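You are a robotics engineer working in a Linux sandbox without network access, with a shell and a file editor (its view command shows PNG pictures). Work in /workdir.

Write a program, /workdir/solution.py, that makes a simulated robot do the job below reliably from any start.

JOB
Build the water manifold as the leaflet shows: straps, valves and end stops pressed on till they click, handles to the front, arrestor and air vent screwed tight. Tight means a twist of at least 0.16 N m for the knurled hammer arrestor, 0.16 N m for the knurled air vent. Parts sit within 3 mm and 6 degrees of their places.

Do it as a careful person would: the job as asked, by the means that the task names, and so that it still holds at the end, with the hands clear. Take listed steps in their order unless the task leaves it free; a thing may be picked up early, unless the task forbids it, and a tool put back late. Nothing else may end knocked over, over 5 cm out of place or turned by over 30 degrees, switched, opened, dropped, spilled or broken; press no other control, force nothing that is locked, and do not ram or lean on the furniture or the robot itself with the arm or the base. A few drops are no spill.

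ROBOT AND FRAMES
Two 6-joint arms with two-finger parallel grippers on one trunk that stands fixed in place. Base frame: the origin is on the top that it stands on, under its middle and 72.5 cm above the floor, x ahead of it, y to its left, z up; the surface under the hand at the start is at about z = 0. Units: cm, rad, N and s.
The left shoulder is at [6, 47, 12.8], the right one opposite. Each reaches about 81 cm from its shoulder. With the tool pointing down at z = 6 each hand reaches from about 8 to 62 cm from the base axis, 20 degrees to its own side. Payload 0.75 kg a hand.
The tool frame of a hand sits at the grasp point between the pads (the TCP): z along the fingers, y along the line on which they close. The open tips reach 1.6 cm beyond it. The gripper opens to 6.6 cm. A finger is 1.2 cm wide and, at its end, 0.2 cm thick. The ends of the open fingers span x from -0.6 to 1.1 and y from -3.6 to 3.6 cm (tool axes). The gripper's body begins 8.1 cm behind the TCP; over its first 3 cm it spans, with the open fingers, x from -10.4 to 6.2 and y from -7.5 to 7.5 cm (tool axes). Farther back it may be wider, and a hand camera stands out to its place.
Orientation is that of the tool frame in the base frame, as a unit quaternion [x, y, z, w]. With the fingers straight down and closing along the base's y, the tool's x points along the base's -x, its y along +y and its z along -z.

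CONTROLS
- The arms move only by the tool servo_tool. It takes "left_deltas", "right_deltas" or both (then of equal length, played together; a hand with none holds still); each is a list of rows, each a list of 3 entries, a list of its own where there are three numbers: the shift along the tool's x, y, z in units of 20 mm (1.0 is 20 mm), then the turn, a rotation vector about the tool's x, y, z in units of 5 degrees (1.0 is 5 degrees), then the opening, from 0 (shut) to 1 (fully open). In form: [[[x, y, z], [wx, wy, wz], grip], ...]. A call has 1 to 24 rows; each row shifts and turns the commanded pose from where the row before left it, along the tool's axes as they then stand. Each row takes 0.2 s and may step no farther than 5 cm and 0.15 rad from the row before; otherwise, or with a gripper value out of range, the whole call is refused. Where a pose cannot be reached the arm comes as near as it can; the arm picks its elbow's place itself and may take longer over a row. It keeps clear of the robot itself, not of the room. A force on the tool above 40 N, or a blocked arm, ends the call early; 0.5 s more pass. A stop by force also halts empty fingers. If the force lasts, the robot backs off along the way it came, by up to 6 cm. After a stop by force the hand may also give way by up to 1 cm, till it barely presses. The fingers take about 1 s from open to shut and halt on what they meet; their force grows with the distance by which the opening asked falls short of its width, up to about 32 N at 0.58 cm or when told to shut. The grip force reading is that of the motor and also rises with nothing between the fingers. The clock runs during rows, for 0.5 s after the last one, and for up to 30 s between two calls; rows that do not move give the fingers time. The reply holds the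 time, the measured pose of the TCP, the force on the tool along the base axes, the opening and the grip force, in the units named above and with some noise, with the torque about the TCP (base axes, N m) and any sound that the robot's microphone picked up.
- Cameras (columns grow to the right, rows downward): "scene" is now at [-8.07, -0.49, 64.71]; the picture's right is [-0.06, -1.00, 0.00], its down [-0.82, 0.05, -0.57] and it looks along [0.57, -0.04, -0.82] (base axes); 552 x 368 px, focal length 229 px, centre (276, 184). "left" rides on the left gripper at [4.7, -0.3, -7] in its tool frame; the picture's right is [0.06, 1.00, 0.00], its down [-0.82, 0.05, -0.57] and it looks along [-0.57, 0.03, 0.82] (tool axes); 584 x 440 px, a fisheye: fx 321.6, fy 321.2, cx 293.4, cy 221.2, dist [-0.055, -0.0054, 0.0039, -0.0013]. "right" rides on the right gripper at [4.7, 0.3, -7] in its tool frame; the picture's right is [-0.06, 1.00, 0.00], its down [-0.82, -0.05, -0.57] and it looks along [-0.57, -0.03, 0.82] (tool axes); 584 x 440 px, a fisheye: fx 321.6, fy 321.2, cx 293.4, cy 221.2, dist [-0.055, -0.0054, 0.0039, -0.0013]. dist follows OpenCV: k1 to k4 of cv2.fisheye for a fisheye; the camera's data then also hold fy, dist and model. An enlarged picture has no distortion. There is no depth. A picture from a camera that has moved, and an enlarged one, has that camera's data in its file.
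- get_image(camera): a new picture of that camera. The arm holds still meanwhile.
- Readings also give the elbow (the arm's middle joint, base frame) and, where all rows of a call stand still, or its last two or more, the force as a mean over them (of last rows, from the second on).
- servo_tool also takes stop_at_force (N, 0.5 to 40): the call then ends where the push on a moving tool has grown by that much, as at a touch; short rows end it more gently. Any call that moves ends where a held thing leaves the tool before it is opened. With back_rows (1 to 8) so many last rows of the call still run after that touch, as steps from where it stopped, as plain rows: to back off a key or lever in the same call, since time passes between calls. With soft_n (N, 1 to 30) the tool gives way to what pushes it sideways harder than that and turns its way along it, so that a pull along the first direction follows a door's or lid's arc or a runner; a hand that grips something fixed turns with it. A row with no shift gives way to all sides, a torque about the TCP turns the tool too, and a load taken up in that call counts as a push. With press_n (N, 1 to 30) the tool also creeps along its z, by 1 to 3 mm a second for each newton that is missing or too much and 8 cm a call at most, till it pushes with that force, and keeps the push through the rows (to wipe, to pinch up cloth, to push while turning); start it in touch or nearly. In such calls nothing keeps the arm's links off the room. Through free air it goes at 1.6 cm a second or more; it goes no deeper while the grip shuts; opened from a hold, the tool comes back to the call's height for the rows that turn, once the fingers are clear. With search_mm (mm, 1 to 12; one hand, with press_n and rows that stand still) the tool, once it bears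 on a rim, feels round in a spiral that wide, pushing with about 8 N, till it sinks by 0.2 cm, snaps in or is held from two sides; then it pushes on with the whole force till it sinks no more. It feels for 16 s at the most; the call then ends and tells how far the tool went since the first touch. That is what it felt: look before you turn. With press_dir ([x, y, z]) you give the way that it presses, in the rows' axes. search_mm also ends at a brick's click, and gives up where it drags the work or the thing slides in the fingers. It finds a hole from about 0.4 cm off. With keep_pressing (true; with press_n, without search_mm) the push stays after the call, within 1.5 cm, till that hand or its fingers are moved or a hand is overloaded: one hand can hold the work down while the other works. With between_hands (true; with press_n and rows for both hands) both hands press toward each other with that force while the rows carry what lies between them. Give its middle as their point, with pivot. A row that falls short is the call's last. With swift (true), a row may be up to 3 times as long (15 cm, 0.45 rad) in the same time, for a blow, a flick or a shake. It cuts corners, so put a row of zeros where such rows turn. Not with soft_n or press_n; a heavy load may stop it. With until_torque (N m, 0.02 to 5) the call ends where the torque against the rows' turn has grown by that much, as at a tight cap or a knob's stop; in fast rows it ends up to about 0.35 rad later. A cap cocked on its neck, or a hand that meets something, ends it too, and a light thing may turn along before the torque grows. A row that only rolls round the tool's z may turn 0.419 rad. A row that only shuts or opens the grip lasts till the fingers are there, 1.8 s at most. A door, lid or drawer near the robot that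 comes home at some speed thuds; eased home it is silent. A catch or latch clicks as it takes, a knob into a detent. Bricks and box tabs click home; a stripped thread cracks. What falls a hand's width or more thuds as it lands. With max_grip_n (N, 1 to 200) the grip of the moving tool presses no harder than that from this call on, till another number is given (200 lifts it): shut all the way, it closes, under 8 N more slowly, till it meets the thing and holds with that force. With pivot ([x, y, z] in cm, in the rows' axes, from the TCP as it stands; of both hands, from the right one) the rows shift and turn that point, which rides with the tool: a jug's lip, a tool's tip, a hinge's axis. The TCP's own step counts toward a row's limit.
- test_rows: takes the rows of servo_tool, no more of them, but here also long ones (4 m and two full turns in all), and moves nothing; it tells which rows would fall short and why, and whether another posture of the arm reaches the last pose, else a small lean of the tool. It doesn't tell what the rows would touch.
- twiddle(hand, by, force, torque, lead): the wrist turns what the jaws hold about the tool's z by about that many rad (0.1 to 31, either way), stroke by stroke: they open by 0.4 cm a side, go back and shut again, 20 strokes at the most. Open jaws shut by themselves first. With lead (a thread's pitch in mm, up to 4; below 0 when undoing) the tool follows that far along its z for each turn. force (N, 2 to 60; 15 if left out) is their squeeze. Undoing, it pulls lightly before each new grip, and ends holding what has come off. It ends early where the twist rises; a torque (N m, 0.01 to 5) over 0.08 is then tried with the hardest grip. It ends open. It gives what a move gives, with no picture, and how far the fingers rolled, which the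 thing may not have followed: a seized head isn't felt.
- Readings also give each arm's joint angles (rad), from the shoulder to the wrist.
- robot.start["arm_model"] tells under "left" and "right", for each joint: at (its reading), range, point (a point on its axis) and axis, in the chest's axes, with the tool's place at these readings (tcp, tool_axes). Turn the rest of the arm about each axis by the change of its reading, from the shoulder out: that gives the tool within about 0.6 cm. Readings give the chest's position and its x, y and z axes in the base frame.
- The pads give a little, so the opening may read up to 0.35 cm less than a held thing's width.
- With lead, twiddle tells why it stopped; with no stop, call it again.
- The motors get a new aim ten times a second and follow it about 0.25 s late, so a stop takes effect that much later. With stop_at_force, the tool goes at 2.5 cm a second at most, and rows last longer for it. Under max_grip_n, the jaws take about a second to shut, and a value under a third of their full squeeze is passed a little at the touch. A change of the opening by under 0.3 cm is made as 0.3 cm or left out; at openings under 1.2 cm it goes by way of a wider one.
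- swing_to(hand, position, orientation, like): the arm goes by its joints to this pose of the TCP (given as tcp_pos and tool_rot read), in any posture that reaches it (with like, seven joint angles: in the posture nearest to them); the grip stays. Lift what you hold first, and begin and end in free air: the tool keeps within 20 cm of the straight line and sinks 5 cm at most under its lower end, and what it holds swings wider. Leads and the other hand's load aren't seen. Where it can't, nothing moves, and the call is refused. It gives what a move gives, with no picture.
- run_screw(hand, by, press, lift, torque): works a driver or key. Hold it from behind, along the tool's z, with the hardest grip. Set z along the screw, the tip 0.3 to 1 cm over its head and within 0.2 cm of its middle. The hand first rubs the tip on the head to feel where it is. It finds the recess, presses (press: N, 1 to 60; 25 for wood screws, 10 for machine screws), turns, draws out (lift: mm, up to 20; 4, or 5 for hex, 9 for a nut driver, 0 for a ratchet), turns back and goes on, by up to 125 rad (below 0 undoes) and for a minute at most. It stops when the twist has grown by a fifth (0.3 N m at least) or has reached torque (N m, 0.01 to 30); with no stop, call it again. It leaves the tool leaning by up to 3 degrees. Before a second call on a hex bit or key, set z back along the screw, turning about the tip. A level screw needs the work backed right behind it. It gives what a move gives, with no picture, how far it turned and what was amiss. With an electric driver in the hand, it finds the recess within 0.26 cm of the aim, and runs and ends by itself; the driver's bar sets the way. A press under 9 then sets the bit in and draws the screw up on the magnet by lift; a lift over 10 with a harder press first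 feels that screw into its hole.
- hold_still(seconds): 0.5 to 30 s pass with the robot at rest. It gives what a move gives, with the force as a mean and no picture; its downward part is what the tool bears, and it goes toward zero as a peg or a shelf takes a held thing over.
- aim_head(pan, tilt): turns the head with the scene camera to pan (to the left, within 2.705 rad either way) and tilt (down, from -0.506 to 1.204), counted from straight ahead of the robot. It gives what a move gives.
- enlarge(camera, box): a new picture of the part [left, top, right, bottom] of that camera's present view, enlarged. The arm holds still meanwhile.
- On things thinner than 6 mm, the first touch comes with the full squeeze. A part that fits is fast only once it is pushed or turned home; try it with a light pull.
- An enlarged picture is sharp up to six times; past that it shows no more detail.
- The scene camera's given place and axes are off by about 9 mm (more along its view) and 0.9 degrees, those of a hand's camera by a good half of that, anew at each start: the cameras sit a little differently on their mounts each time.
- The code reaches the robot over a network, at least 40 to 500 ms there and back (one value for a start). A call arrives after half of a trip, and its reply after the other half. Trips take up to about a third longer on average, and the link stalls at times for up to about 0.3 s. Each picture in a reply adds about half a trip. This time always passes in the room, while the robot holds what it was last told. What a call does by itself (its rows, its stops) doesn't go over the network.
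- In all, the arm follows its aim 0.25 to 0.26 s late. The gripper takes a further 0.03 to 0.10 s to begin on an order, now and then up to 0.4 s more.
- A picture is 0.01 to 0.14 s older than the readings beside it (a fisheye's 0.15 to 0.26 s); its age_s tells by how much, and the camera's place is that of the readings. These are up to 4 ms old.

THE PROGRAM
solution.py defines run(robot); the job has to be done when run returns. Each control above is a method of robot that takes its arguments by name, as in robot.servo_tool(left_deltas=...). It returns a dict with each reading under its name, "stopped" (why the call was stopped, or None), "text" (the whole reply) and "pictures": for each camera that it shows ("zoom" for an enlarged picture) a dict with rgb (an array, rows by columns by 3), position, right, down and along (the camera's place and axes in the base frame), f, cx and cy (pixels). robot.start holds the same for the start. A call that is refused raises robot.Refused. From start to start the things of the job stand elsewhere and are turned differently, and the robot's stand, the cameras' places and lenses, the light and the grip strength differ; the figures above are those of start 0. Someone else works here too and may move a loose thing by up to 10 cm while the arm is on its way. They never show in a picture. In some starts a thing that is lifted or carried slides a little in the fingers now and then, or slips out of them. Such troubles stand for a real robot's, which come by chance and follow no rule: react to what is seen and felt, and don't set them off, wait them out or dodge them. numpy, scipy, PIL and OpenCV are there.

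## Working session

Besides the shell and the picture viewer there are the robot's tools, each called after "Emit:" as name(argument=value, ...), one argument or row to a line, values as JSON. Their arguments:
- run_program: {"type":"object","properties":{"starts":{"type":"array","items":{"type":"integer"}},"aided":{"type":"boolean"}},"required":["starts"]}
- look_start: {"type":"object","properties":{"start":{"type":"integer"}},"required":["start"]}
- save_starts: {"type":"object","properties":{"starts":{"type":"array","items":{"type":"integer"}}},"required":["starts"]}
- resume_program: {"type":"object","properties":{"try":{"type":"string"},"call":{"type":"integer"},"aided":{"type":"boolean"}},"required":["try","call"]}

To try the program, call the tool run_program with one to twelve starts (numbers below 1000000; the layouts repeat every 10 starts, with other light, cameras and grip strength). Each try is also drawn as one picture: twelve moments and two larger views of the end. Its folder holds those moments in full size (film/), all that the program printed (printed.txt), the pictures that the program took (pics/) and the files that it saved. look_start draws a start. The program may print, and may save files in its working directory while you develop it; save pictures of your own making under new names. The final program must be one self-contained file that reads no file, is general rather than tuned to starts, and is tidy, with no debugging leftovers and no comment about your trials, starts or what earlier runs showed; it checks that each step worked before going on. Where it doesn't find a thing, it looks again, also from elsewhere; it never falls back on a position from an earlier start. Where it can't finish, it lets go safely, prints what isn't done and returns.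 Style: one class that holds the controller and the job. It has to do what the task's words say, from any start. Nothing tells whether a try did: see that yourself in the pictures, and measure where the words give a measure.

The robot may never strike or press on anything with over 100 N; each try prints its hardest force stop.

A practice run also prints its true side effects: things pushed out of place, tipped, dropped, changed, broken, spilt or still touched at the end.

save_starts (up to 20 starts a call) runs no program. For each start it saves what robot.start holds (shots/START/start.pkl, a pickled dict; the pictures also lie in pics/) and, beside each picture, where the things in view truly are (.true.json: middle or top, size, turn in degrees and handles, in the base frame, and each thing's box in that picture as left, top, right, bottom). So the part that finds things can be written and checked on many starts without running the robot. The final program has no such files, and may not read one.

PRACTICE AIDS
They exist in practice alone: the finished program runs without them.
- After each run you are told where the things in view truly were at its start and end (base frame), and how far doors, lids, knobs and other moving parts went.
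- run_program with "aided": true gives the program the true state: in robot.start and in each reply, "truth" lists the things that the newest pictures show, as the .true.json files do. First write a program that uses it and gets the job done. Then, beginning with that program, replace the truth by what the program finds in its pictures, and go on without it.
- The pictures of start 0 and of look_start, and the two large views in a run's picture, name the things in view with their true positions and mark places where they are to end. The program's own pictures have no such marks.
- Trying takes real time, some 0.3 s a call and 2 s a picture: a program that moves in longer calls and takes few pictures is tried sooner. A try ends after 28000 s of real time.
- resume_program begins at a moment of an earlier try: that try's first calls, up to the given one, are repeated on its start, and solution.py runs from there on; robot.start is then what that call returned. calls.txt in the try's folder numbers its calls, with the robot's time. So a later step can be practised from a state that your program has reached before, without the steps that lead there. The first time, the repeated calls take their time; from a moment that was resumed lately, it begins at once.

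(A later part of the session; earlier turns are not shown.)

```bash
cd /workdir && wc -l src/*.py && grep -n "match_widely" src/*.py && sed -n 1,400p src/70_sense.py
```

```text
   288 src/10_geom.py
    85 src/20_parts.py
   136 src/30_fit.py
   254 src/35_search.py
   101 src/40_arm.py
   173 src/50_belief.py
   189 src/55_plan.py
   207 src/60_control.py
   345 src/70_sense.py
   483 src/80_job.py
  2261 total
src/70_sense.py:80:    def match_widely(self, view, camera, needed):
src/70_sense.py:102:        self.match_widely(view, arm.camera, needed)
src/70_sense.py:271:        self.match_widely(view, self.scene, [self.board] if self.board else [])

    # ------------------------------------------------------------ looking

    def picture(self, camera, box=None):
        if box is None:
            return self.call('get_image', camera=camera)['pictures'][camera]
        return self.call('enlarge', camera=camera, box=[int(v) for v in box])['pictures']['zoom']

    def hand_view(self, arm):
        return balanced(make_view(self.picture(arm.side, WIDE), located(arm.camera)), arm.camera)

    def panorama(self):
        """A sharp view of the whole work area from the head."""
        whole = self.picture('scene')
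        self.head.local = camera_pose(whole)
        corners = project(make_view(whole, self.head.local), [(-6, 40, 0), (-6, -40, 0), (58, 45, 10), (58, -45, 10)])
        low, high = np.maximum(corners.min(0), 0), np.minimum(corners.max(0), whole['rgb'].shape[1::-1])
        spans = [((a, (a + b) / 2 + 2), ((a + b) / 2 - 2, b)) for a, b in zip(low, high)]
        tiles = [self.picture('scene', (xs[0], ys[0], xs[1], ys[1])) for xs, ys in itertools.product(*spans)]
        return balanced(make_view(mosaic(whole, tiles), located(self.scene)), self.scene)

    def hiding(self, camera):
        """The parts of the robot that may stand in a camera's way."""
        return self.fixtures + [item for arm in self.arms if arm.camera is not camera
                                for item in arm_shape(arm.chain, true_angles(arm, arm.q), arm.width)]

    def shown(self, camera):
        return self.parts + (camera.parent.fingers if camera.parent.chain else [])

    def canvas(self, view, without=()):
        parts = [(part.solid, located(part)) for part in self.parts if part not in without]
        return make_canvas(view, view.robot + parts)

    def match(self, view, camera, rough=(), guess=0):
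        """Brings the belief into line with a view; notes for each part how much shows and how well it matched."""
        shown = self.shown(camera)
        wanted = [body for body in shown if body.name != 'leaflet' or camera is self.scene]
        counts, shares = register(self.belief, view, camera, shown, self.hiding(camera), wanted, rough, guess)
        for body, count, share in zip(shown, counts, shares):
            body.seen, body.fit = count, share
            if camera is not self.scene and count > 12 and share > 0.4:
                body.confirmed = True
        view.pose = located(camera)
        view.robot = self.hiding(camera) + [(body.solid, located(body)) for body in shown if body not in self.parts]

    def family(self, part):
        return [other for other in self.parts if rides_on(other, part)]

    def agreement(self, part=None, default=1.0):
        """How well a part with all that it bears, or else all parts, matched the last view, if enough showed."""
        family = self.family(part) if part else self.parts
        seen = sum(other.seen for other in family)
        return sum(other.seen * other.fit for other in family) / seen if seen > 12 else default

    def orient(self, view, arm):
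        """Matches a view of a hand's camera that may be far from where it is read, from several first guesses
        at how it is rolled. Returns whether the view could be made out."""
        before, rough, scores = memo(self.belief), [arm.fingers, self.parts], {}
        roll = view.pose[:3, 2] @ sensitivity(self.belief, arm.camera)[3:]
        deviation = self.belief.cov @ roll / math.sqrt(roll @ self.belief.cov @ roll)
        for count in (0, 0.7, -0.7, 1.4, -1.4, 2.1, -2.1, 2.8, -2.8, 3.5, -3.5):
            self.match(view, arm.camera, rough, count * deviation)
            scores[count] = self.agreement(default=0 if count else 1)
            if scores[count] > 0.56:
                return True
            recall(self.belief, before)
        best = max(scores, key=scores.get)
        if scores[best] > 0.45:
            self.match(view, arm.camera, rough, best * deviation)
        return scores[best] > 0.45

    def unsettle(self, part, shift):
        """Allows for a part having slid by about so much, in the fingers or on what it stands on."""
        if part.parent in self.arms:
            loosen(self.belief, part, (shift, 0.02, shift, 0.005, shift / 4, 0.01), located(part.parent))
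        else:
            size = np.ptp(part.solid.bounds, axis=0).max()
            loosen(self.belief, part, (shift, shift, 0.01, 0.002, 0.002, 2 * shift / size))

    def match_widely(self, view, camera, needed):
        """Matches a view; needed parts that fit it badly are also sought farther off."""
        before = memo(self.belief)
        self.match(view, camera)
        for part in needed:
            score, after = self.agreement(part), memo(self.belief)
            if score < 0.9:
                recall(self.belief, before)
                self.unsettle(part, 0.8)
                self.match(view, camera, [self.family(part)])
                if self.agreement(part, 0) < score + 0.08:
                    recall(self.belief, after)

    def look(self, arm, *needed, enough=0.42):
        """Matches a new picture of a hand's camera. It is a setback if the needed parts are not found in it,
        or the load on its way to them."""
        view = self.hand_view(arm)
        needed = [part for part in (arm.load, *needed) if part]
        for part in needed:
            self.unsettle(part, 0.15 if part is arm.load else 0.04)
        before = memo(self.belief)
        bars = {part: middle_of(part) for part in needed if 'bar' in part.name and part is not arm.load}
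        self.match_widely(view, arm.camera, needed)
        for part in needed if needed != [arm.load] else ():
            least = 0.3 if part is arm.load else enough
            if part is self.board:
                least *= min(sum(other.seen for other in self.family(part)) / 150, 1)
            if self.agreement(part) < least:
                recall(self.belief, before)
                if part not in (arm.load, self.board):
                    self.refute(part)
                raise Setback(f'the {part.name} is not where it was thought to be')
        if any(np.linalg.norm(middle_of(bar) - expected) > 0.7 for bar, expected in bars.items()):
            raise Setback('a bar has been moved, and its stubs could be mistaken for one another')
        self.stale |= any(part.seen > 25 and part.fit < 0.2 for part in self.loose())

    def sight_handle(self, arm, part):
        """Has a look from above at a standing valve if it is not clear which way its handle points.
        Returns whether the hand has moved for that."""
        doubt = math.sqrt(self.belief.cov[part.slot, part.slot][5, 5])
        if 'valve' in part.name and not is_lying(part) and doubt > 1.3 * DEG:
            for tool in self.viewpoints(arm, middle_of(part), heading(located(part)[:3, 1]), 22):
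                self.travel(arm, tool)
                self.look(arm, self.board if rides_on(part, self.board) else part)
                return True
        return False

    def sight_strap(self, arm, part):
        """From afar, a strap on its edge looks like one that lies flat. A close look along it tells which it is."""
        at, bearing = located(part), heading(located(part)[:3, 0])
        ground = pose(middle_of(part) * (1, 1, 0)) @ turned(Z, bearing)
        guesses = [(ground @ rest, ON_TABLE * 0.4, 0.08) for rest in (UPRIGHT, ON_EDGE)]
        guesses += [(at @ turn, LEANING, 0) for turn in (UPRIGHT, lifted(ON_EDGE, -0.505))]
        for tool in itertools.islice(self.viewpoints(arm, middle_of(part), bearing, 19), 1):
            self.travel(arm, tool)
            view, before, tried = self.hand_view(arm), memo(self.belief), []
            for guess, doubt, favour in guesses:
                recall(self.belief, before)
                attach(self.belief, part, None, guess, doubt)
                self.match(view, arm.camera, [[part]])
                tried.append((self.agreement(part, 0) + favour, memo(self.belief)))
            recall(self.belief, max(tried, key=lambda item: item[0])[1])

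    # ------------------------------------------------------------ finding the parts

    @property
    def board(self):
        return self.seats[0].part

    def next_seat(self):
        return next((seat for seat in self.seats if not seat.done), None)

    def missing(self):
        stock = Counter([seat.name for seat in self.seats] + ['rack', 'leaflet'])
        return list((stock - Counter(part.name for part in self.parts)).elements())

    def add_part(self, name, at, parent, doubt):
        part = add_body(self.belief, np.zeros(6), name=name, solid=KINDS[name].solid, local=at, seen=0, fit=0,
                        confirmed=False, misses=0)
        attach(self.belief, part, parent, at, doubt)
        self.parts.append(part)
        return part

    def vacate(self, part):
        for seat in self.seats:
            if seat.part is part:
                seat.part, seat.fast, seat.done = None, False, False

    def forget(self, part):
        for other in self.family(part):
            self.parts.remove(other)
            self.vacate(other)
        for arm in self.arms:
            if arm.load is part:
                arm.load = None

    def refute(self, part):
        self.refuted.append(middle_of(part))
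        self.forget(part)

    def is_refuted(self, name, at):
        return any(np.linalg.norm(apply(at, KINDS[name].solid.bounds.mean(0)) - spot) < 1.2 for spot in self.refuted)

    def seek(self, view, camera):
        """Searches a view for the parts that are missing, the large ones first."""
        self.seek_kinds(view, camera, ['board'])
        self.seek_kinds(view, camera, ['blue bar', 'red bar', 'rack'])
        self.seek_in_rack(view, camera)
        self.seek_kinds(view, camera, ['leaflet'])
        self.seek_kinds(view, camera, HANDLING)
        self.seek_on_seat(view, camera)

    def seek_kinds(self, view, camera, kinds):
        """Searches the table for missing parts of some kinds."""
        def possible(points):
            x, (far, wide) = points[..., 0], (100, 30) if 'leaflet' in kinds else (66, 52)
            allowed = (x > -12) & (x < far) & (np.abs(points[..., 1]) < wide)
            return allowed * np.where((x > self.edges[0]) & (x < self.edges[1]), 1, 0.4)

        names = [name for name in self.missing() if name in kinds or name.split()[-1] in kinds]
        if self.refuted and camera is not self.scene:  # one view can't tell how a fallen part lies
            names = [name for name in names if name.split()[-1] not in HANDLING]
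        if not names:
            return
        standing = [(part.solid, located(part)) for part in self.parts if part.name not in ('board', 'leaflet')]
        for name, at in search([self.canvas(view)], names, possible, standing):
            if camera is not self.scene or not self.is_refuted(name, at):
                part = self.add_part(name, at, None, ON_TABLE * (0.5 if kinds is HANDLING else 1.5))
                if name == 'board':
                    self.seats[0].part, self.seats[0].done = part, True
        self.match(view, camera)

    def seek_around(self, views, spot):
        """Searches views of a spot from several sides for missing parts, however they lie. Returns those found."""
        names, found = [name for name in self.missing() if name.split()[-1] in HANDLING], []
        standing = [(part.solid, located(part)) for part in self.loose() if handling_of(part).slim]
        for name, at in search([self.canvas(view) for view in views], names,
                               lambda points: np.linalg.norm((points - spot)[..., :2], axis=-1) < 17, standing):
            flat = any(np.allclose(at[2], rest[2]) for rest, _ in KINDS[name].rests)
            found.append(self.add_part(name, at, None, ON_TABLE * 0.3 if flat else LEANING))
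            found[-1].confirmed = True
        return found

    def seek_on_seat(self, view, camera):
        """Tells whether a missing part has landed on the seat that it was meant for."""
        seat = self.next_seat()
        vacant = seat and seat.base and seat.base.part and not seat.part
        if vacant and seat.name in self.missing() and 'bar' not in seat.name:
            canvases, shape = [self.canvas(view)], KINDS[seat.name].solid
            tried = [lifted(at, height) for at in spun(shape, place_of(seat), 12 if 'valve' in seat.name else 1)
                     for height in (0.2, 1)]
            at, sure = appraise(canvases, shape, max(tried, key=lambda at: gain_of(canvases, shape, at)))
            if sure > SURE and gain_of(canvases, shape, at) > 1.5:
                seat.part = self.add_part(seat.name, at, seat.base.part, (0.1, 0.1, 0.4, 0.02, 0.02, 0.1))
                self.match(view, camera)

    def seek_in_rack(self, view, camera):
        """Tells in which holes of the rack the missing pipes stand."""
        names = {name for name in self.missing() if 'pipe' in name}
        for rack in [part for part in self.parts if part.name == 'rack' and names]:
            canvas = self.canvas(view)
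            options = [(gain_of([canvas], KINDS[name].solid, at), name, at)
                       for name in names for at in located(rack) @ HOLES if not self.is_refuted(name, at)]
            for gain, name, at in sorted(options, key=lambda option: -option[0]):
                pipes = [(pipe.solid, located(pipe)) for pipe in self.family(rack) if pipe is not rack]
                if gain > 0.5 and name in self.missing() and not overlaps(KINDS[name].solid, at, pipes):
                    self.add_part(name, at, rack, (0.05, 0.05, 0.02, 0.01, 0.01, 0))
            self.match(view, camera)

    def refind_board(self, view):
        """Finds the board, with all that is on it, near where it stood."""
        board, family = self.board, self.family(self.board)
        world = compose([(part.solid, inv(located(board)) @ located(part)) for part in family])
        whole = kind(make_solid(world.blocks, world.cones, world.material[:-1]), WOOD,
                     (turned(Z, heading(located(board)[:3, 0]) - 45 * DEG), 90))
        canvas = self.canvas(view, family)
        at = proposals(canvas, whole, project(canvas, middle_of(board)).astype(int), 0)
        if at:
            attach(self.belief, board, None, at[0], ON_TABLE)
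            self.match(view, self.scene)

    def drop_absent(self, least):
        """Gives up the loose parts that matched the last view badly."""
        fast = [seat.part for seat in self.seats if seat.done] + [arm.load for arm in self.arms]
        for part in list(self.parts):
            if part in self.parts and part not in fast and self.agreement(part) < least:
                self.forget(part)

    def survey(self):
        """Checks with the head's camera that all is where it is thought to be, and searches for what is not."""
        view = self.panorama()
        self.match_widely(view, self.scene, [self.board] if self.board else [])
        if not self.parts:
            self.edges = table_top(view)
        if self.board and self.agreement(self.board) < 0.35:
            self.refind_board(view)
        self.drop_absent(0.33)
        self.seek(view, self.scene)
        self.stale = False

    def inspect(self, arm, tool, opening=OPEN):
        """Looks over the table from a pose of a hand, for parts that have gone and for those that are missing.
        Returns the view if it could be made out."""
        arm.grip = opening
        self.travel(arm, tool)
        view = self.hand_view(arm)
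        if not self.orient(view, arm):
            return None
        self.drop_absent(0.3)
        self.seek(view, arm.camera)
        return view

    def viewpoints(self, arm, target, bearing, distance=33):
        """Yields tool poses from which a hand's camera looks down at a point, the nearest to a bearing first."""
        points = self.obstacles()
        for turn, slant in itertools.product((0, 45, -45, 90, -90, 135, -135, 180), (15, 30)):
            camera = pose(target) @ turned(Z, bearing + turn * DEG) @ turned(Y, -slant * DEG) @ pose(Z * distance)
            tool = camera @ pose(rot=np.c_[Y, X, -Z]) @ inv(arm.camera.local)
            q = inverse(arm.chain, tool)
            if ease(arm.chain, q) > 0.1 and room_at(arm.chain, q, OPEN, points) > 1.9:
                yield tool

    def outlooks(self, spot, bearing=0):
        """An empty hand, and the poses from which it is to look at a spot: one, or three once things have strayed."""
        ways = [(arm, [] if arm.load else list(self.viewpoints(arm, spot, bearing)))
                for arm in self.arms[::1 if spot[1] > 0 else -1]]
        arm, options = max(ways, key=lambda way: min(len(way[1]), 3))
        tools = options[:1]
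        while self.refuted and len(tools) < min(len(options), 3):
            tools.append(max(options, key=lambda tool: min(np.linalg.norm((tool - other)[:3, 3]) for other in tools)))
        return arm, tools

    def examine(self, spot, arm, tools):
        views = list(filter(None, [self.inspect(arm, tool) for tool in tools]))
        for part in self.seek_around(views, spot) if self.refuted and views else ():
            if part.name == 'strap' and abs(located(part)[2, 0]) < 0.7:
                self.sight_strap(arm, part)

    def confirm(self):
        """Looks from nearby at the loose parts that only the head's camera has seen."""
        for part in self.loose():
            if part in self.parts and not part.confirmed:
                arm, tools = self.outlooks(middle_of(part))
                if tools and self.refuted and not part.parent:
                    self.refute(part)
                self.examine(middle_of(part), arm, tools)
                doubtful = part in self.parts and not part.confirmed
                if doubtful and (tools and part.seen > 12 or not self.accessible(part)):
                    self.refute(part)

    def hunt(self, name):
        """Looks for a missing part with the hands' cameras, all over the table and from two sides."""
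        last = self.refuted[-1] if self.refuted else np.array([10, 0, 0])
        spots = [np.array([x, y, 0.0]) for x in (10, 28, 46) for y in (-32, -11, 11, 32)]
        spots.sort(key=lambda spot: np.linalg.norm(spot - last))
        for bearing, spot in itertools.product([0] if self.refuted else (0, math.pi), [last * (1, 1, 0)] + spots):
            if name in self.missing():
                self.examine(spot, *self.outlooks(spot, bearing))

    def calibrate(self, arm):
        """Lets a hand's camera see the table from two places, which shows how the arm's readings are off."""
        side, seen = math.copysign(1, arm.chain.shoulder[1]), 0
        for x, y, z, yaw, tilt in ((22, 14, 23, 50, 0), (24, 26, 18, 20, 20), (26, 20, 25, 35, 10), (28, 8, 25, 20, 0)):
            tool = pose((x, side * y, z)) @ turned(Z, -side * yaw * DEG) @ turned(Y, -tilt * DEG) @ DOWN
            if seen < 2 and self.inspect(arm, tool, 3.6 if seen else OPEN):
                seen += 1
```

```bash
cd /workdir && cat src/50_belief.py && cat tools/replay.py && cat tools/off.py && ls runs/040_start196 | head -50
```

```text
# ---------------------------------------------------------------- what is believed about the scene
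# Parts, cameras and hands form a tree of bodies. One covariance matrix covers the errors of all
# their poses and of the arms' readings, and every picture updates them together.

ARM_OFFSET, ARM_SLACK, ARM_FLEX, ARM_STAND = slice(0, 6), slice(6, 12), slice(12, 18), slice(18, 21)
SLACK = np.array([2, 2.5, 3, 4, 4, 4]) * 1e-3
ARM_DOUBT = np.r_[0.028, 0.028, 0.028, 0.07, 0.04, 0.04, SLACK, 1e-4, 0.015, 0.015, 0.015, 0.015, 1e-4, [0.15] * 3]


def add_body(belief, doubt, **fields):
    size = len(belief.cov)
    belief.cov = np.pad(belief.cov, (0, len(doubt)))
    belief.cov[size:, size:] = np.diag(np.square(doubt))
    belief.bodies.append(Record(**{'parent': None, 'chain': None, **fields}, slot=slice(size, size + len(doubt))))
    return belief.bodies[-1]


def located(body):
    if body.chain:
        return forward(body.chain, true_angles(body, body.q))[0]
    return body.local if body.parent is None else located(body.parent) @ body.local


def middle_of(body):
    return apply(located(body), body.solid.bounds.mean(0))


def rides_on(body, other):
    return body is other or body.parent is not None and rides_on(body.parent, other)


def leverage(chain, q):
    """How much the hand's weight loads each joint, about 1 at a middle reach."""
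    return jacobian(chain, q, apply(forward(chain, q)[0], -10 * Z))[2] / -30


def true_angles(arm, q):
    return q + arm.error[ARM_OFFSET] + arm.error[ARM_SLACK] + arm.error[ARM_FLEX] * leverage(arm.chain, q)


def angles_as_read(arm, q):
    guess = 2 * q - true_angles(arm, q)
    return guess + q - true_angles(arm, guess)


def sensitivity(belief, body):
    """How a body moves, as a twist about the origin, with each entry of the state."""
    out = np.zeros((6, len(belief.cov))) if body.parent is None else sensitivity(belief, body.parent)
    if body.chain:
        rates = jacobian(body.chain, true_angles(body, body.q), np.zeros(3))
        out[:, body.slot] = np.c_[rates, rates, rates * leverage(body.chain, body.q), np.eye(6, 3)]
    elif body.slot.stop > body.slot.start:
        out[:, body.slot] = adjoint(located(body))
    return out


def correct(belief, change):
    for body in belief.bodies:
        mine = change[body.slot]
        if body.chain:
            body.error = body.error + mine
            body.chain = Record(**{**vars(body.chain), 'shoulder': body.chain.shoulder + mine[ARM_STAND],
                                   'zero': body.error[ARM_OFFSET]})
        elif mine.any():
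            body.local = body.local @ pose(mine[:3], exp_rot(mine[3:]))


def loosen(belief, body, doubt, frame=None):
    """Adds doubt about a body's pose: three shifts and three turns in a frame, or else about its middle."""
    at = located(body)
    rates = adjoint(inv(at) @ (pose(middle_of(body)) if frame is None else frame))
    belief.cov[body.slot, body.slot] += rates @ np.diag(np.square(doubt)) @ rates.T


def attach(belief, body, parent, at, doubt, frame=None):
    """Starts afresh with a body at a pose, riding on a parent (None: on the table)."""
    body.parent, body.local = parent, at if parent is None else inv(located(parent)) @ at
    belief.cov[body.slot], belief.cov[:, body.slot] = 0, 0
    loosen(belief, body, doubt, frame)


def memo(belief):
    """A copy of all that matching a picture may change."""
    return belief.cov.copy(), [(body, dict(vars(body))) for body in belief.bodies]


def recall(belief, saved):
    belief.cov = saved[0].copy()
    for body, fields in saved[1]:
        vars(body).update(fields)


def arm_moved(belief, arm, q):
    """Takes in new joint readings; what was learnt about the joints' slack fades with the way gone."""
    keep = math.exp(-np.linalg.norm(q - arm.q) / 0.8)
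    slack = np.arange(arm.slot.start, arm.slot.stop)[ARM_SLACK]
    arm.q = q
    arm.error[ARM_SLACK] *= keep
    belief.cov[slack] *= keep
    belief.cov[:, slack] *= keep
    belief.cov[slack, slack] += (1 - keep ** 2) * SLACK ** 2


def edge_model(belief, view, camera, shown, others, wanted):
    """The edges of the wanted bodies in a view, and how many pixels they move with each entry of the state."""
    view.pose = located(camera)
    world = compose([(body.solid, located(body)) for body in shown] + others)
    edges = visible_edges(view, world, [k for k, body in enumerate(shown) if body in wanted])
    gradient = edge_gradient(view, edges)
    twists = np.c_[gradient, np.cross(edges.point, gradient)]
    edges.rates = np.zeros((len(twists), len(belief.cov)))
    of_camera = sensitivity(belief, camera)
    for k in np.unique(edges.owner):
        edges.rates[edges.owner == k] = twists[edges.owner == k] @ (sensitivity(belief, shown[k]) - of_camera)
    return edges


def posterior(cov, rates, weight, target):
    """The change of state, and the gain matrix, that best brings rates @ change to the target."""
    used = np.flatnonzero(np.abs(rates).max(0, initial=0) > 1e-6)
    rates = rates[:, used]
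    information = (rates.T * weight) @ rates
    gain = cov[:, used] @ np.linalg.inv(np.eye(len(used)) + information @ cov[np.ix_(used, used)])
    return gain @ (rates.T @ (weight * target)), cov - gain @ information @ cov[used]


def matched_share(across, weight, matched):
    """How well some edge points matched: midway between their share overall and in the worst direction."""
    angles = np.arange(12) * math.pi / 12
    weights = (across @ [np.cos(angles), np.sin(angles)]) ** 4 * weight[:, None]
    overall = (weight @ matched) / max(weight.sum(), 1)
    return (overall + ((matched @ weights + 3 * overall) / (weights.sum(0) + 3)).min()) / 2


def register(belief, view, camera, shown, others, wanted, rough=(), guess=0):
    """Matches the wanted bodies to a view, starting from a guessed change of state, and corrects the belief.
    The groups of bodies in `rough` are first sought by their colours alone.
    Returns, for each shown body, how many edge points show and how well they matched."""
    total, hints = np.zeros(len(belief.cov)) + guess, []
    correct(belief, total)
    for group in rough:
        edges = edge_model(belief, view, camera, shown, others, group)
        if len(edges.point) > 10:
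            doubt = np.sqrt(((edges.rates @ belief.cov) * edges.rates).sum(1))
            shift = best_shift(view, edges, int(np.clip(3.5 * np.percentile(doubt, 80), 9, 120)))
            hints.append((edges.rates, np.full(len(doubt), 0.3 / len(doubt)),
                          edges.across @ shift + edges.rates @ (total - guess)))
            change = guess + posterior(belief.cov, *map(np.concatenate, zip(*hints)))[0]
            correct(belief, change - total)
            total = change
    reach = None
    while reach is None or reach > 4:
        edges = edge_model(belief, view, camera, shown, others, wanted)
        if not len(edges.point):
            correct(belief, -total)
            return np.zeros((2, len(shown)))
        doubt = np.sqrt(np.maximum(((edges.rates @ belief.cov) * edges.rates).sum(1), 0))
        reach = int(np.clip(3 * np.percentile(doubt, 97), 7, 30) if reach is None else max(reach * 0.5, 4))
        place, merit = edge_candidates(view, edges, reach)
        change = total
        for blur in np.geomspace(reach / 2, max(reach / 5, 1), 5):
            blur = np.clip(1.5 * doubt, 1, blur)[:, None]
            pull, weight = soft_match(place, merit, edges.rates @ (change - total), blur)
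            change, cov = posterior(belief.cov, edges.rates, weight * edges.weight / (1.5 + blur[:, 0]) ** 2,
                                    pull + edges.rates @ change)
        matched = soft_match(place, merit, edges.rates @ (change - total), 1.5)[1]
        correct(belief, change - total)
        total = change
    belief.cov = (cov + cov.T) / 2
    return np.array([(edges.weight[own].sum(), matched_share(edges.across[own], edges.weight[own], matched[own]))
                     for own in edges.owner == np.arange(len(shown))[:, None]]).T
"""replay.py: make ex_*.pkl files from the recorded hand pictures of a run"""
import sys; sys.path.insert(0,'/workdir/tools')
from off import *
ST=pickle.load(open('/workdir/shots/0/start.pkl','rb')); S0=Dev(Record(start=ST))
def pictures(run):
    calls=[int(l.split()[0]) for l in open(run+'/calls.txt') if l.split()[-1] in('enlarge','get_image')]
    files=sorted([f for f in glob.glob(run+'/pics/*.png') if not os.path.basename(f).startswith('000')],key=lambda f:int(os.path.basename(f).split('_')[0]))
    assert len(calls)==len(files),(len(calls),len(files)); return dict(zip(calls,files))
def make(run,cp,name,calls,spot,out):
    s=load(f'{run}/{cp}.pkl'); P=pictures(run); views=[]
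    for a in s.arms:
        if a.load: s.forget(a.load)
        arm_moved(s.belief,a,inverse(a.nominal,parking(a.nominal)))
    for p in list(s.loose()):
        if p.name==name and np.linalg.norm((middle_of(p)-spot)[:2])<5: s.forget(p)
    for c in calls:
        side=glob.glob(f'{run}/ov_{c:04d}_*')[0].split('_')[-1][:-4]; k=int(side=='right'); arm=s.arms[k]; pic=loadpic(P[c])
        arm_moved(s.belief,arm,inverse(arm.nominal,camera_pose(pic)@inv(S0.arms[k].camera.local))); arm.width=6.6
        for f,sd in zip(arm.fingers,FINGERS): f.local=pose(Y*sd*3.3)
        v=balanced(make_view(pic,located(arm.camera)),arm.camera); s.orient(v,arm); print(c,side,round(s.agreement(),2)); views.append(v)
        arm_moved(s.belief,arm,inverse(arm.nominal,parking(arm.nominal)))
    pickle.dump(dict(spot=np.array(spot),missing=[name],parts=[(p.name,located(p),p in s.loose()) for p in s.parts],truth=None,
        views=[dict(pose=v.pose,f=v.f,centre=v.centre,robot=v.robot,rgb=cv2.imencode('.png',np.clip(v.rgb*200,0,65535).astype(np.uint16))[1]) for v in views]),open(out,'wb'))
if __name__=='__main__':
    os.makedirs('/workdir/ex',exist_ok=True); os.chdir('/workdir/ex'); R='/workdir/runs/035_start'
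    0 and make(R+'161','cp_01_73','blue bar',[48,50,52],(37,-2,0),'a_bar161.pkl')
    make(R+'169','cp_05_240','vent',[237,230,252],(28,-16,0),'b_vent169.pkl')
    make(R+'169','cp_09_532','blue valve',[419,421,490],(18.5,5,0),'c_trough169.pkl')
    make(R+'169','cp_20_1076','red pipe',[1066,1074,1085],(29,20,0),'d_pipe169.pkl')
"""offline access to a checkpoint: from off import *; s=load('runs/../cp_x.pkl')"""
import sys; sys.path.insert(0,'/workdir/tools')
from dv import *
_s=source().split('\ndef run(robot)')[0]+open('/workdir/tools/devclass.py').read(); open('/tmp/all_src.py','w').write(_s)
exec(compile(_s,'/tmp/all_src.py','exec'),globals())
def load(path):
    s=Dev.restore(Record(start={}),base64.b64encode(zlib.compress(open(path,'rb').read())))
    for p in s.parts: p.__dict__.setdefault('misses',0); p.__dict__.setdefault('confirmed',True)
    s.__dict__.setdefault('mishaps',[])
    return s
def stream(path):
    out=[]
    with open(path,'rb') as f:
        while True:
            try: out.append(pickle.load(f))
            except EOFError: return out
calls.txt
cp_01_25.pkl
cp_02_54.pkl
cp_02_56.pkl
cp_03_93.pkl
cp_04_113.pkl
cp_05_134.pkl
cp_06_190.pkl
cp_07_245.pkl
cp_08_268.pkl
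cp_09_288.pkl
cp_10_311.pkl
cp_10_341.pkl
cp_10_386.pkl
cp_10_399.pkl
cp_11_478.pkl
cp_11_488.pkl
cp_12_524.pkl
cp_13_586.pkl
cp_14_609.pkl
cp_15_629.pkl
cp_16_656.pkl
cp_17_678.pkl
cp_18_704.pkl
cp_19_727.pkl
cp_20_747.pkl
ex_0069.pkl
ex_0069_0.jpg
ex_0069_1.jpg
ex_0069_2.jpg
ex_0357.pkl
ex_0357_0.jpg
ex_0357_1.jpg
ex_0357_2.jpg
ex_0415.pkl
ex_0415_0.jpg
ex_0415_1.jpg
ex_0415_2.jpg
ex_0504.pkl
ex_0504_0.jpg
ex_0504_1.jpg
ex_0504_2.jpg
film
film.png
log.txt
ov_0010_scene.jpg
ov_0012_left.jpg
ov_0014_left.jpg
ov_0017_right.jpg
ov_0019_right.jpg
```

```bash
cd /workdir && cat src/80_job.py
```

```text
    # ------------------------------------------------------------ planning

    def trouble(self, tool):
        """How often something has gone wrong with a hand at about this pose."""
        return sum(np.linalg.norm(tool[:3, 3] - at[:3, 3]) < 7 and np.sum(tool[:3, :3] * at[:3, :3]) > 2.87
                   for at in self.mishaps)

    def grasps(self, part, starts, without=(), **limits):
        """Yields the ways in which a hand can take a part from some poses, in the order of the grasp's price."""
        how, around = Record(**{**vars(handling_of(part)), **limits}), self.obstacles(part, *without)
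        usual = how.holds[0][1]
        options = sorted((0.12 * k + 0.3 * n + max(depth - 0.3, 0) + 1.5 * (hold[1] != usual) + 1.5 * (gap < 1),
                          tilt, hold, depth, gap)
                         for k, tilt in enumerate(how.tilts) for n, hold in enumerate(how.holds)
                         for depth in how.depths for gap in (1.8, 0.9) if abs(tilt) == 90 or not hold[3])
        for (price, tilt, (point, width, count, roll), depth, gap), start in itertools.product(options, starts):
            yaws = np.arange(count) * 2 * math.pi / count
            if abs(start[2, 2]) < 0.5 and count > 8:
                yaws = heading(-start[2]) + np.radians([0, 180, 10, -10, 190, 170, 20, -20, 200, 160])
            for grasp in (grasp_pose(point, yaw, tilt * DEG, depth, roll) for yaw in yaws):
                hands = [item for more in (0.8, gap) for item in hand_shape(grasp, min(width + more, OPEN))]
                room = clearance(hands, part.solid.skin, -99)
                handle_hidden, trouble = 'valve' in part.name and grasp[1, 0] > 0, self.trouble(start @ grasp)
                for arm in self.arms if room > 0.15 and trouble < 3 else ():
                    cost = price + 4 * max(0.4 - room, 0) + 0.8 * handle_hidden + trouble
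                    cost += awkwardness(arm.chain, start @ grasp, width + gap - 0.4, around, 3.5)
                    if cost < np.inf:
                        yield Record(price=price, cost=cost, arm=arm, part=part, start=start, grasp=grasp,
                                     point=point, width=width, gap=gap)

    def any_grasps(self, part, without=(), tilts=ANY_TILT):
        """The same for a part that only has to be carried."""
        how = handling_of(part)
        return self.grasps(part, self.ways_up(part), without, tilts=tilts, depths={*how.depths, 1},
                           holds=how.holds + how.spare)

    def accessible(self, part):
        """Whether a hand could move a part if the other loose ones were not there."""
        return any(self.any_grasps(part, self.loose(), ANY_TILT + SHUNT_TILT))

    def plan(self, part, grasps, goals, entry, bound=np.inf):
        """The best of the grasps, with the best of the goals to take the part to; None if there is no such move."""
        best, around, known = None, self.obstacles(part), {}
        for move in itertools.takewhile(lambda move: move.price < bound, grasps):
            for goal in goals if move.cost < bound else ():
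                tool = goal @ move.grasp
                key = (move.arm, *np.round(tool[:3].ravel(), 2))
                if key not in known:
                    known[key] = awkwardness(move.arm.chain, tool, move.width + 0.8, around, entry + 2)
                    known[key] += self.trouble(tool)
                if move.cost + known[key] < bound:
                    bound = move.cost + known[key]
                    best = Record(**{**vars(move), 'cost': bound}, goal=goal)
        return best

    def plan_fitting(self, part, starts, place, bound=np.inf):
        how = handling_of(part)
        return self.plan(part, self.grasps(part, starts), spun(part.solid, place, how.turns), how.entry, bound)

    def ways_up(self, part):
        """The poses that a part may be taken to have: a lying pipe can go in with either end."""
        at = located(part)
        return [at, at @ end_for_end(part.solid)] if handling_of(part).both_ends and not is_upright(part) else [at]

    def taken_ground(self, part):
        """The points of the table that are covered by other things, or where something has gone wrong."""
        return cKDTree(np.r_[self.obstacles(part)[:, :2], np.reshape([at[:2, 3] for at in self.mishaps], (-1, 2))])

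    def free_spots(self, part, ample=5):
        """Poses in which a part could stand on the table with room around it, the nearest first."""
        taken, here = self.taken_ground(part), middle_of(part)
        spots = []
        for x, y in itertools.product(range(14, 55, 3), range(-36, 37, 3)):
            at = pose((x, y, 0)) @ turned(Z, heading(located(self.board)[:3, 0]))
            if (room := room_around(part.solid, at, taken)) > 2:
                spots.append((np.linalg.norm(at[:3, 3] - here) - 6 * min(room, ample), at))
        chosen = []
        for _, at in sorted(spots, key=lambda spot: spot[0]):
            if all(np.linalg.norm(at[:3, 3] - other[:3, 3]) > 8 for other in chosen):
                chosen.append(at)
        return chosen

    def plan_detour(self, part, place=None, shun=None):
        """A move that stands a part on a free spot of the table: one from which it can go on to a place,
        or one far from a part to shun."""
        grasps = list(self.any_grasps(part))
        spots = [at for at in self.free_spots(part) if not shun or np.linalg.norm(at[:3, 3] - middle_of(shun)) > 16]
        for spot in spots[:12] if grasps else ():
            goals = spun(part.solid, spot, 24 if handling_of(part).slim else 2)
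            while move := self.plan(part, grasps, goals, 1):
                if place is None or self.plan_fitting(part, [move.goal], place):
                    return move
                goals = [at for at in goals if at[:3, 0] @ move.goal[:3, 0] < 0.5 and handling_of(part).turns < 3]
        return None

    def plan_clearing(self, part):
        """A move that takes away a loose neighbour which may keep the hands from a part."""
        gaps = {other: np.linalg.norm(middle_of(other) - middle_of(part)) for other in self.loose()}
        near = [other for other in sorted(gaps, key=gaps.get) if other is not part and gaps[other] < 15]
        return next(filter(None, (self.plan_detour(other, shun=part) for other in near)), None)

    def plan_laying(self, part, tilts, rests, after=UPRIGHT):
        """A move that lays a part down, in one of some resting poses, where a hand can stand it up
        (or stand it up as turned by `after`)."""
        grasps, depth = list(self.any_grasps(part, tilts=tilts)), max(1, *handling_of(part).depths)
        taken = self.taken_ground(part)
        for extra, spot in itertools.product((0.9, 2.5), self.free_spots(part, 9) if grasps else ()):
            goals = [goal for rest in rests for goal in spun(part.solid, pose(spot[:3, 3]) @ rest, 12)
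                     if room_around(part.solid, goal, taken) > 1.4
                     and any(move.cost < move.price + extra + 2 * (depth - 1)
                             for move in self.grasps(part, [goal @ after], tilts=(55, -50), depths=[depth]))]
            if move := self.plan(part, grasps, goals, 1):
                return move
        return None

    def plan_shunt(self, part):
        """A move that lays a part which is not upright where it can be stood up; a strap is set on its end."""
        if is_upright(part):
            return None
        if part.name == 'strap':
            return self.plan_laying(part, SHUNT_TILT, [ON_END, ON_END @ end_for_end(part.solid)])
        at = located(part)
        level = pose(rot=aligning(at[:3, 2], unit(at[:3, 2] * (1, 1, 0) + 1e-9)) @ at[:3, :3])
        level = pose(-apply(level, part.solid.bounds.mean(0)) * (1, 1, 0) - Z * lowest(part.solid, level)) @ level
        return self.plan_laying(part, SHUNT_TILT, [level])

    def plan_stroke(self, part):
        """A long run of grasps through which a hand can turn a part clockwise, as upright as it can."""
        how, around = handling_of(part), self.obstacles(part)
        point, width, *_ = how.holds[0]
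        for tilt in how.tilts:
            grasps, runs = [grasp_pose(point, -k * TWIST_STEP, tilt * DEG, 0) for k in range(45)], []
            for arm in self.arms:
                def possible(grasp):
                    tool = located(part) @ grasp
                    return (awkwardness(arm.chain, tool, width + 1, around, 0) < np.inf and
                            abs(inverse(arm.chain, tool)[5]) < 2.8)

                runs += [(list(run), arm) for fine, run in itertools.groupby(grasps, possible) if fine]
            run, arm = max(runs, key=lambda item: len(item[0]), default=([], None))
            if len(run) > 7:
                return Record(arm=arm, part=part, grasp=run[0], run=run[:-2], width=width, gap=1.4)
        raise Setback(f'there is no room to turn the {part.name}')

    def best_turn(self, arm, places, lift):
        """Of some places for its load, the one that a hand reaches best; or None."""
        around = self.obstacles(arm.load)
        for margin in (0.15, -0.07):
            costs = [awkwardness(arm.chain, at @ inv(arm.load.local), arm.width + 0.8, around, lift, margin)
                     for at in places]
            if min(costs) < np.inf:
                return places[np.argmin(costs)]
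        return None

    # ------------------------------------------------------------ handling

    def grasp(self, move):
        """Brings the hand to a part and shuts it on it."""
        arm, part = move.arm, move.part
        needed = [other for other in (part.parent, part) if other and not rides_on(other, self.board)] or [self.board]
        arm.grip, arm.span = min(move.width + move.gap, OPEN), move.width
        self.travel(arm, located(part) @ move.grasp @ pose(-Z * 5))
        self.look(arm, *needed)
        if self.sight_handle(arm, part):
            self.travel(arm, located(part) @ move.grasp @ pose(-Z * 5))
        self.glide(arm, located(part) @ move.grasp)
        self.look(arm, *needed, enough=0.3)
        self.shut_on(arm, part, move.grasp)

    def shut_on(self, arm, part, grasp):
        self.settle(arm, located(part) @ grasp, 0.12)
        self.set_grip(arm, 0)
        if not -0.5 < arm.width - arm.span < 0.25:
            if not any(seat.fast and seat.part is part for seat in self.seats):
                self.refute(part)
            raise Setback(f'the grip missed the {part.name}')

    def pick(self, move):
        arm, part = move.arm, move.part
        if not np.allclose(move.start, located(part), atol=0.5):
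            attach(self.belief, part, None, move.start, ON_TABLE * 0.3)
        try:
            self.grasp(move)
        except Setback:
            self.forget(part)
            raise
        tool, arm.origin = located(arm), located(part)
        held = inv(tool) @ located(part)
        centred = pose(-Y * apply(held, move.point)[1]) @ held
        attach(self.belief, part, arm, tool @ centred, (0.1, 0.05, 0.1, 0.012, 0.02, 0.02), tool)
        arm.load = part
        self.vacate(part)
        self.glide(arm, lifted(tool, 4))
        self.check_load(arm)
        self.look(arm)

    def check_load(self, arm):
        if arm.load and arm.width < arm.span - 0.7:
            name = arm.load.name
            self.refute(arm.load)
            raise Setback(f'the {name} has left the fingers')

    def lower(self, arm, place, entry, *needed):
        """Brings the load straight over a place, which may ride on a part, and down to its entry."""
        part = arm.load

        def tool_at(height):
            return lifted(place(), height) @ inv(part.local)

        self.travel(arm, tool_at(entry + 3))
        self.check_load(arm)
        self.look(arm, *needed)
        self.glide(arm, tool_at(entry + 0.7))
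        self.look(arm, *needed)
        foot = part.solid.bounds[::2] * (1, 1, 0)
        self.settle(arm, tool_at(entry + 0.45), 0.14 if 'bar' in part.name else 0.09, apply(part.local, foot))
        for height in np.arange(entry + 0.1, 0.2 if 'bar' in part.name else entry - 0.1, -0.3):
            self.follow(arm, [inverse(arm.chain, tool_at(height))])

    def height_over(self, arm, place):
        return (located(arm) @ arm.load.local)[2, 3] - place[2, 3]

    def release(self, arm):
        self.anchor(arm)
        self.set_grip(arm, max(arm.width, arm.span) + 1)

    def let_go(self, arm):
        self.release(arm)
        self.glide(arm, located(arm) @ pose(-Z * 5))

    def put_down(self, arm, *wished):
        """Sets the load on the table: where wished, or else on a free spot, or else where it was taken from."""
        part = arm.load
        spots = (spun(part.solid, spot, 24 if handling_of(part).slim else 2) for spot in self.free_spots(part))
        options = (self.best_turn(arm, places, 3) for places in itertools.chain([wished] * len(wished), spots))
        place = next((at for at in options if at is not None), wished[0] if wished else arm.origin)
        self.lower(arm, lambda: place, 0.3)
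        self.press(arm, 3, [arm.command] * 6)
        self.check_load(arm)
        attach(self.belief, part, None, pose((located(part) - place)[:3, 3] * (1, 1, 0)) @ place, ON_TABLE * 0.3)
        arm.load = None
        self.let_go(arm)
        self.look(arm, part)

    def carry(self, move, what):
        if move is None:
            raise Setback(f'no hand can get at the {what}')
        self.pick(move)
        self.put_down(move.arm, move.goal)

    # ------------------------------------------------------------ fitting the parts

    def loose(self):
        seated = [seat.part for seat in self.seats]
        return [part for part in self.parts if part not in seated and part.name.split()[-1] in HANDLING]

    def fetch(self, seat):
        """Takes a part for a seat into a hand. One that cannot go straight there is first set down elsewhere."""
        for _ in range(5):
            parts, move = [part for part in self.loose() if part.name == seat.name], None
            if not parts:
                raise Setback(f'no {seat.name} is to be seen')
            for part in parts:
                bound = move.cost if move else np.inf
                move = self.plan_fitting(part, self.ways_up(part), place_of(seat), bound) or move
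            if move:
                self.pick(move)
                return move.arm
            detours = itertools.chain((self.plan_detour(part, place_of(seat)) for part in parts),
                                      map(self.plan_shunt, parts), map(self.plan_clearing, parts))
            self.carry(next(filter(None, detours), None), seat.name)
        raise Setback(f'no hand can take the {seat.name} to its place')

    def turn_over(self, part):
        """Some parts look the same either way up but click only one way. Turns one by a quarter, from where it
        will be stood up the other way."""
        swap = end_for_end(part.solid)
        if part.parent:
            self.carry(self.plan_detour(part), part.name)
        if not is_lying(part):
            moves = (self.plan_laying(part, (55, -50, 70, -45, 45), [rest, rest @ swap], swap)
                     for rest in handling_of(part).halfway)
            self.carry(next(filter(None, moves), None), part.name)
        if not is_lying(part):
            raise Setback(f'the {part.name} could not be laid down')
        attach(self.belief, part, None, located(part) @ swap, ON_TABLE * 0.3)
        part.misses = 0

    def engage(self, arm, seat):
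        """Sets the load onto its seat with a light push."""
        part, how, base = arm.load, handling_of(seat), seat.base.part
        for attempt in range(3):
            place = self.best_turn(arm, spun(part.solid, place_of(seat), how.turns), how.entry + 2)
            if place is None:
                break
            local = inv(located(base)) @ place
            self.lower(arm, lambda: located(base) @ local, how.entry, self.board)
            self.clicked = False
            self.press(arm, min(how.forces[0], 10), [arm.command] * 8, **({'search_mm': 4} if attempt else {}))
            self.check_load(arm)
            if self.height_over(arm, place_of(seat)) < (0.3 if 'bar' in part.name else how.entry - 0.35):
                seat.part, seat.at, arm.load = part, local, None
                attach(self.belief, part, base, lifted(place_of(seat), 0.55 * how.screwed), (0.03,) * 3 + (0.003,) * 3)
                return
            self.anchor(arm)
            self.glide(arm, lifted(located(arm), 3))
        self.put_down(arm)
        raise Setback(f'the {part.name} did not go on')

    def press_home(self, arm, seat):
        """Presses a part down, harder and harder until it clicks or the fingers slide down it."""
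        how = handling_of(seat)
        floor = located(arm)[2, 3] - how.entry
        self.anchor(arm)
        for force in how.forces:
            if not self.clicked and located(arm)[2, 3] > floor:
                self.push(arm, force)
        seat.fast = self.clicked and how.clicks
        seat.part.misses = 0 if seat.fast else seat.part.misses + bool(how.halfway)

    def screw_home(self, seat):
        """Runs a part down its thread stroke by stroke, following it with a light push, and tightens it.
        Returns the arm."""
        part, move = seat.part, self.plan_stroke(seat.part)
        arm = move.arm
        self.grasp(move)
        for _ in range(int(32 / TWIST_STEP / len(move.run)) + 1):
            way = [inverse(arm.chain, located(part) @ grasp) for grasp in move.run]
            commands = self.steering(arm, way[:1] + way)[0]
            self.send(arm, commands[:2])
            stopped = self.press(arm, 4, commands[2:], until_torque=0.2)
            if np.linalg.norm((inv(located(part)) @ located(arm))[:2, 3]) > 0.6:
                raise Setback(f'the fingers have slid off the {part.name}')
            steps = np.linalg.norm(way - true_angles(arm, arm.q), axis=1).argmin()
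            part.local = lifted(part.local, -np.clip((part.local - seat.at)[2, 3], 0, 0.029 * TWIST_STEP * steps))
            seat.fast = (stopped or arm.twist > 0.2) and self.tighten(arm)
            if seat.fast:
                break
            self.release(arm)
            self.follow(arm, way[steps::-1])
            loosen(self.belief, part, (0.02, 0.02, 0.1, 0, 0, 0))
            self.look(arm, self.board)
            self.shut_on(arm, part, move.grasp)
        return arm

    def tighten(self, arm):
        """Turns on in small steps until the wrist bears the full twist; its own friction adds about 0.08 N m."""
        for _ in range(10):
            if arm.q[5] > 2.9 or self.send(arm, [arm.command @ turned(self.downward(arm), 0.07)] * 3):
                break
            if arm.twist > TIGHT + 0.08:
                return True
        return arm.twist > TIGHT

    def misfit(self, seat):
        """How far any corner of a part is from where it belongs."""
        corners = seat.part.solid.bounds
        return np.linalg.norm(apply(located(seat.part), corners) - apply(place_of(seat), corners), axis=1).max()

    def take_again(self, seat):
        """Grips a part that sits on its seat and turns it the way that it should stand. Returns the arm."""
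        part = seat.part
        move = self.plan(part, self.grasps(part, [located(part)]), [place_of(seat)], 0)
        if move is None:
            raise Setback(f'no hand can get at the {seat.name}')
        self.grasp(move)
        self.clicked = seat.fast
        upright = lifted(place_of(seat), (located(part) - place_of(seat))[2, 3])
        self.settle(move.arm, upright @ move.grasp, 0.06, apply(inv(move.grasp), part.solid.bounds))
        part.local = inv(located(part.parent)) @ upright
        return move.arm

    def fill(self, seat):
        """Fits a part into a seat, or takes it up where an earlier attempt ended, and checks it."""
        for part in [part for part in self.parts if part.misses > 1]:
            self.turn_over(part)
        arm = None
        if seat.part is None:
            arm = next((arm for arm in self.arms if arm.load), None) or self.fetch(seat)
            self.engage(arm, seat)
        if handling_of(seat).screwed:
            if arm:
                self.let_go(arm)
            arm = self.screw_home(seat)
        else:
            arm = arm or self.take_again(seat)
            self.press_home(arm, seat)
        self.let_go(arm)
        self.check_seat(arm, seat)
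        seat.done = True

    def check_seat(self, arm, seat):
        part, how = seat.part, handling_of(seat)
        size = np.ptp(part.solid.bounds, axis=0).max()
        doubt = (0.06, 0.06, 0.3, 0.1 / size, 0.3 / size, 0.07 * ('valve' in part.name))
        loosen(self.belief, part, doubt, located(part))
        self.look(arm, self.board)
        if part.seen > 12 and part.fit < 0.35 and not seat.fast:
            self.refute(part)
            raise Setback(f'the {seat.name} has not stayed in its place')
        if not seat.fast and (how.clicks or how.screwed or self.misfit(seat) > 0.28):
            if 'bar' in seat.name:
                self.vacate(part)
                loosen(self.belief, part, (0.3, 0.3, 0.4, 0.05, 0.03, 0.02), located(part))
            raise Setback(f'the {seat.name} is not home')
        self.sight_handle(arm, part)
        if 'valve' in seat.name and abs(offset(part.local, seat.at)[5]) > 3 * DEG and seat.turnings < 2:
            seat.turnings += 1
            raise Setback(f'the handle of the {seat.name} is not to the front')

    def recover(self, seat, anew):
        """Takes the hands out of the way and has a new look at everything. To begin anew, the load is set down."""
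        for arm in self.arms:
            if not arm.parked:
                with contextlib.suppress(Setback):
                    self.check_load(arm)
                if arm.load or arm.grip:
                    self.anchor(arm)
                else:
                    self.release(arm)
                self.park(arm)
        self.survey()
        for arm in self.arms:
            if arm.load and (anew or arm.load.name != seat.name or arm.load.misses):
                self.put_down(arm)
        self.confirm()
        for name in dict.fromkeys(['board', seat.name]):
            self.hunt(name)

    def attempt(self, seat):
        """Tries a step once; after a setback, only when all has been looked at anew."""
        seat.tries += 1
        try:
            if seat.tries > 1 or self.stale:
                self.recover(seat, seat.tries > 2)
            if seat is self.next_seat():
                if not self.board:
                    raise Setback('the board is not to be seen')
                self.fill(seat)
        except Setback as setback:
            print(f'{seat.name}: {setback}')
            self.mishaps += [located(arm) for arm in self.arms if not arm.parked]

    def prepare(self):
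        for arm in self.arms:
            self.anchor(arm)
            self.park(arm)
        self.call('aim_head', pan=0, tilt=1.05)
        self.survey()
        for arm in self.arms:
            self.calibrate(arm)
        self.confirm()
        for name in self.missing():
            if name != 'leaflet':
                self.hunt(name)

    def wind_up(self):
        for arm in self.arms:
            try:
                self.anchor(arm)
                if arm.load:
                    self.put_down(arm)
                elif not arm.grip:
                    self.set_grip(arm, arm.width + 1)
                self.park(arm)
            except Setback as setback:
                print(f'{arm.side} hand: {setback}')

    def build(self):
        try:
            self.prepare()
        except Setback as setback:
            print(f'looking around: {setback}')
        while (seat := self.next_seat()) and seat.tries < 16:
            self.attempt(seat)
        self.wind_up()
        undone = [seat.name for seat in self.seats if not seat.done]
        print('Not done: ' + ', '.join(undone) if undone else 'The manifold is built.')


def run(robot):
    ManifoldBuilder(robot).build()
```

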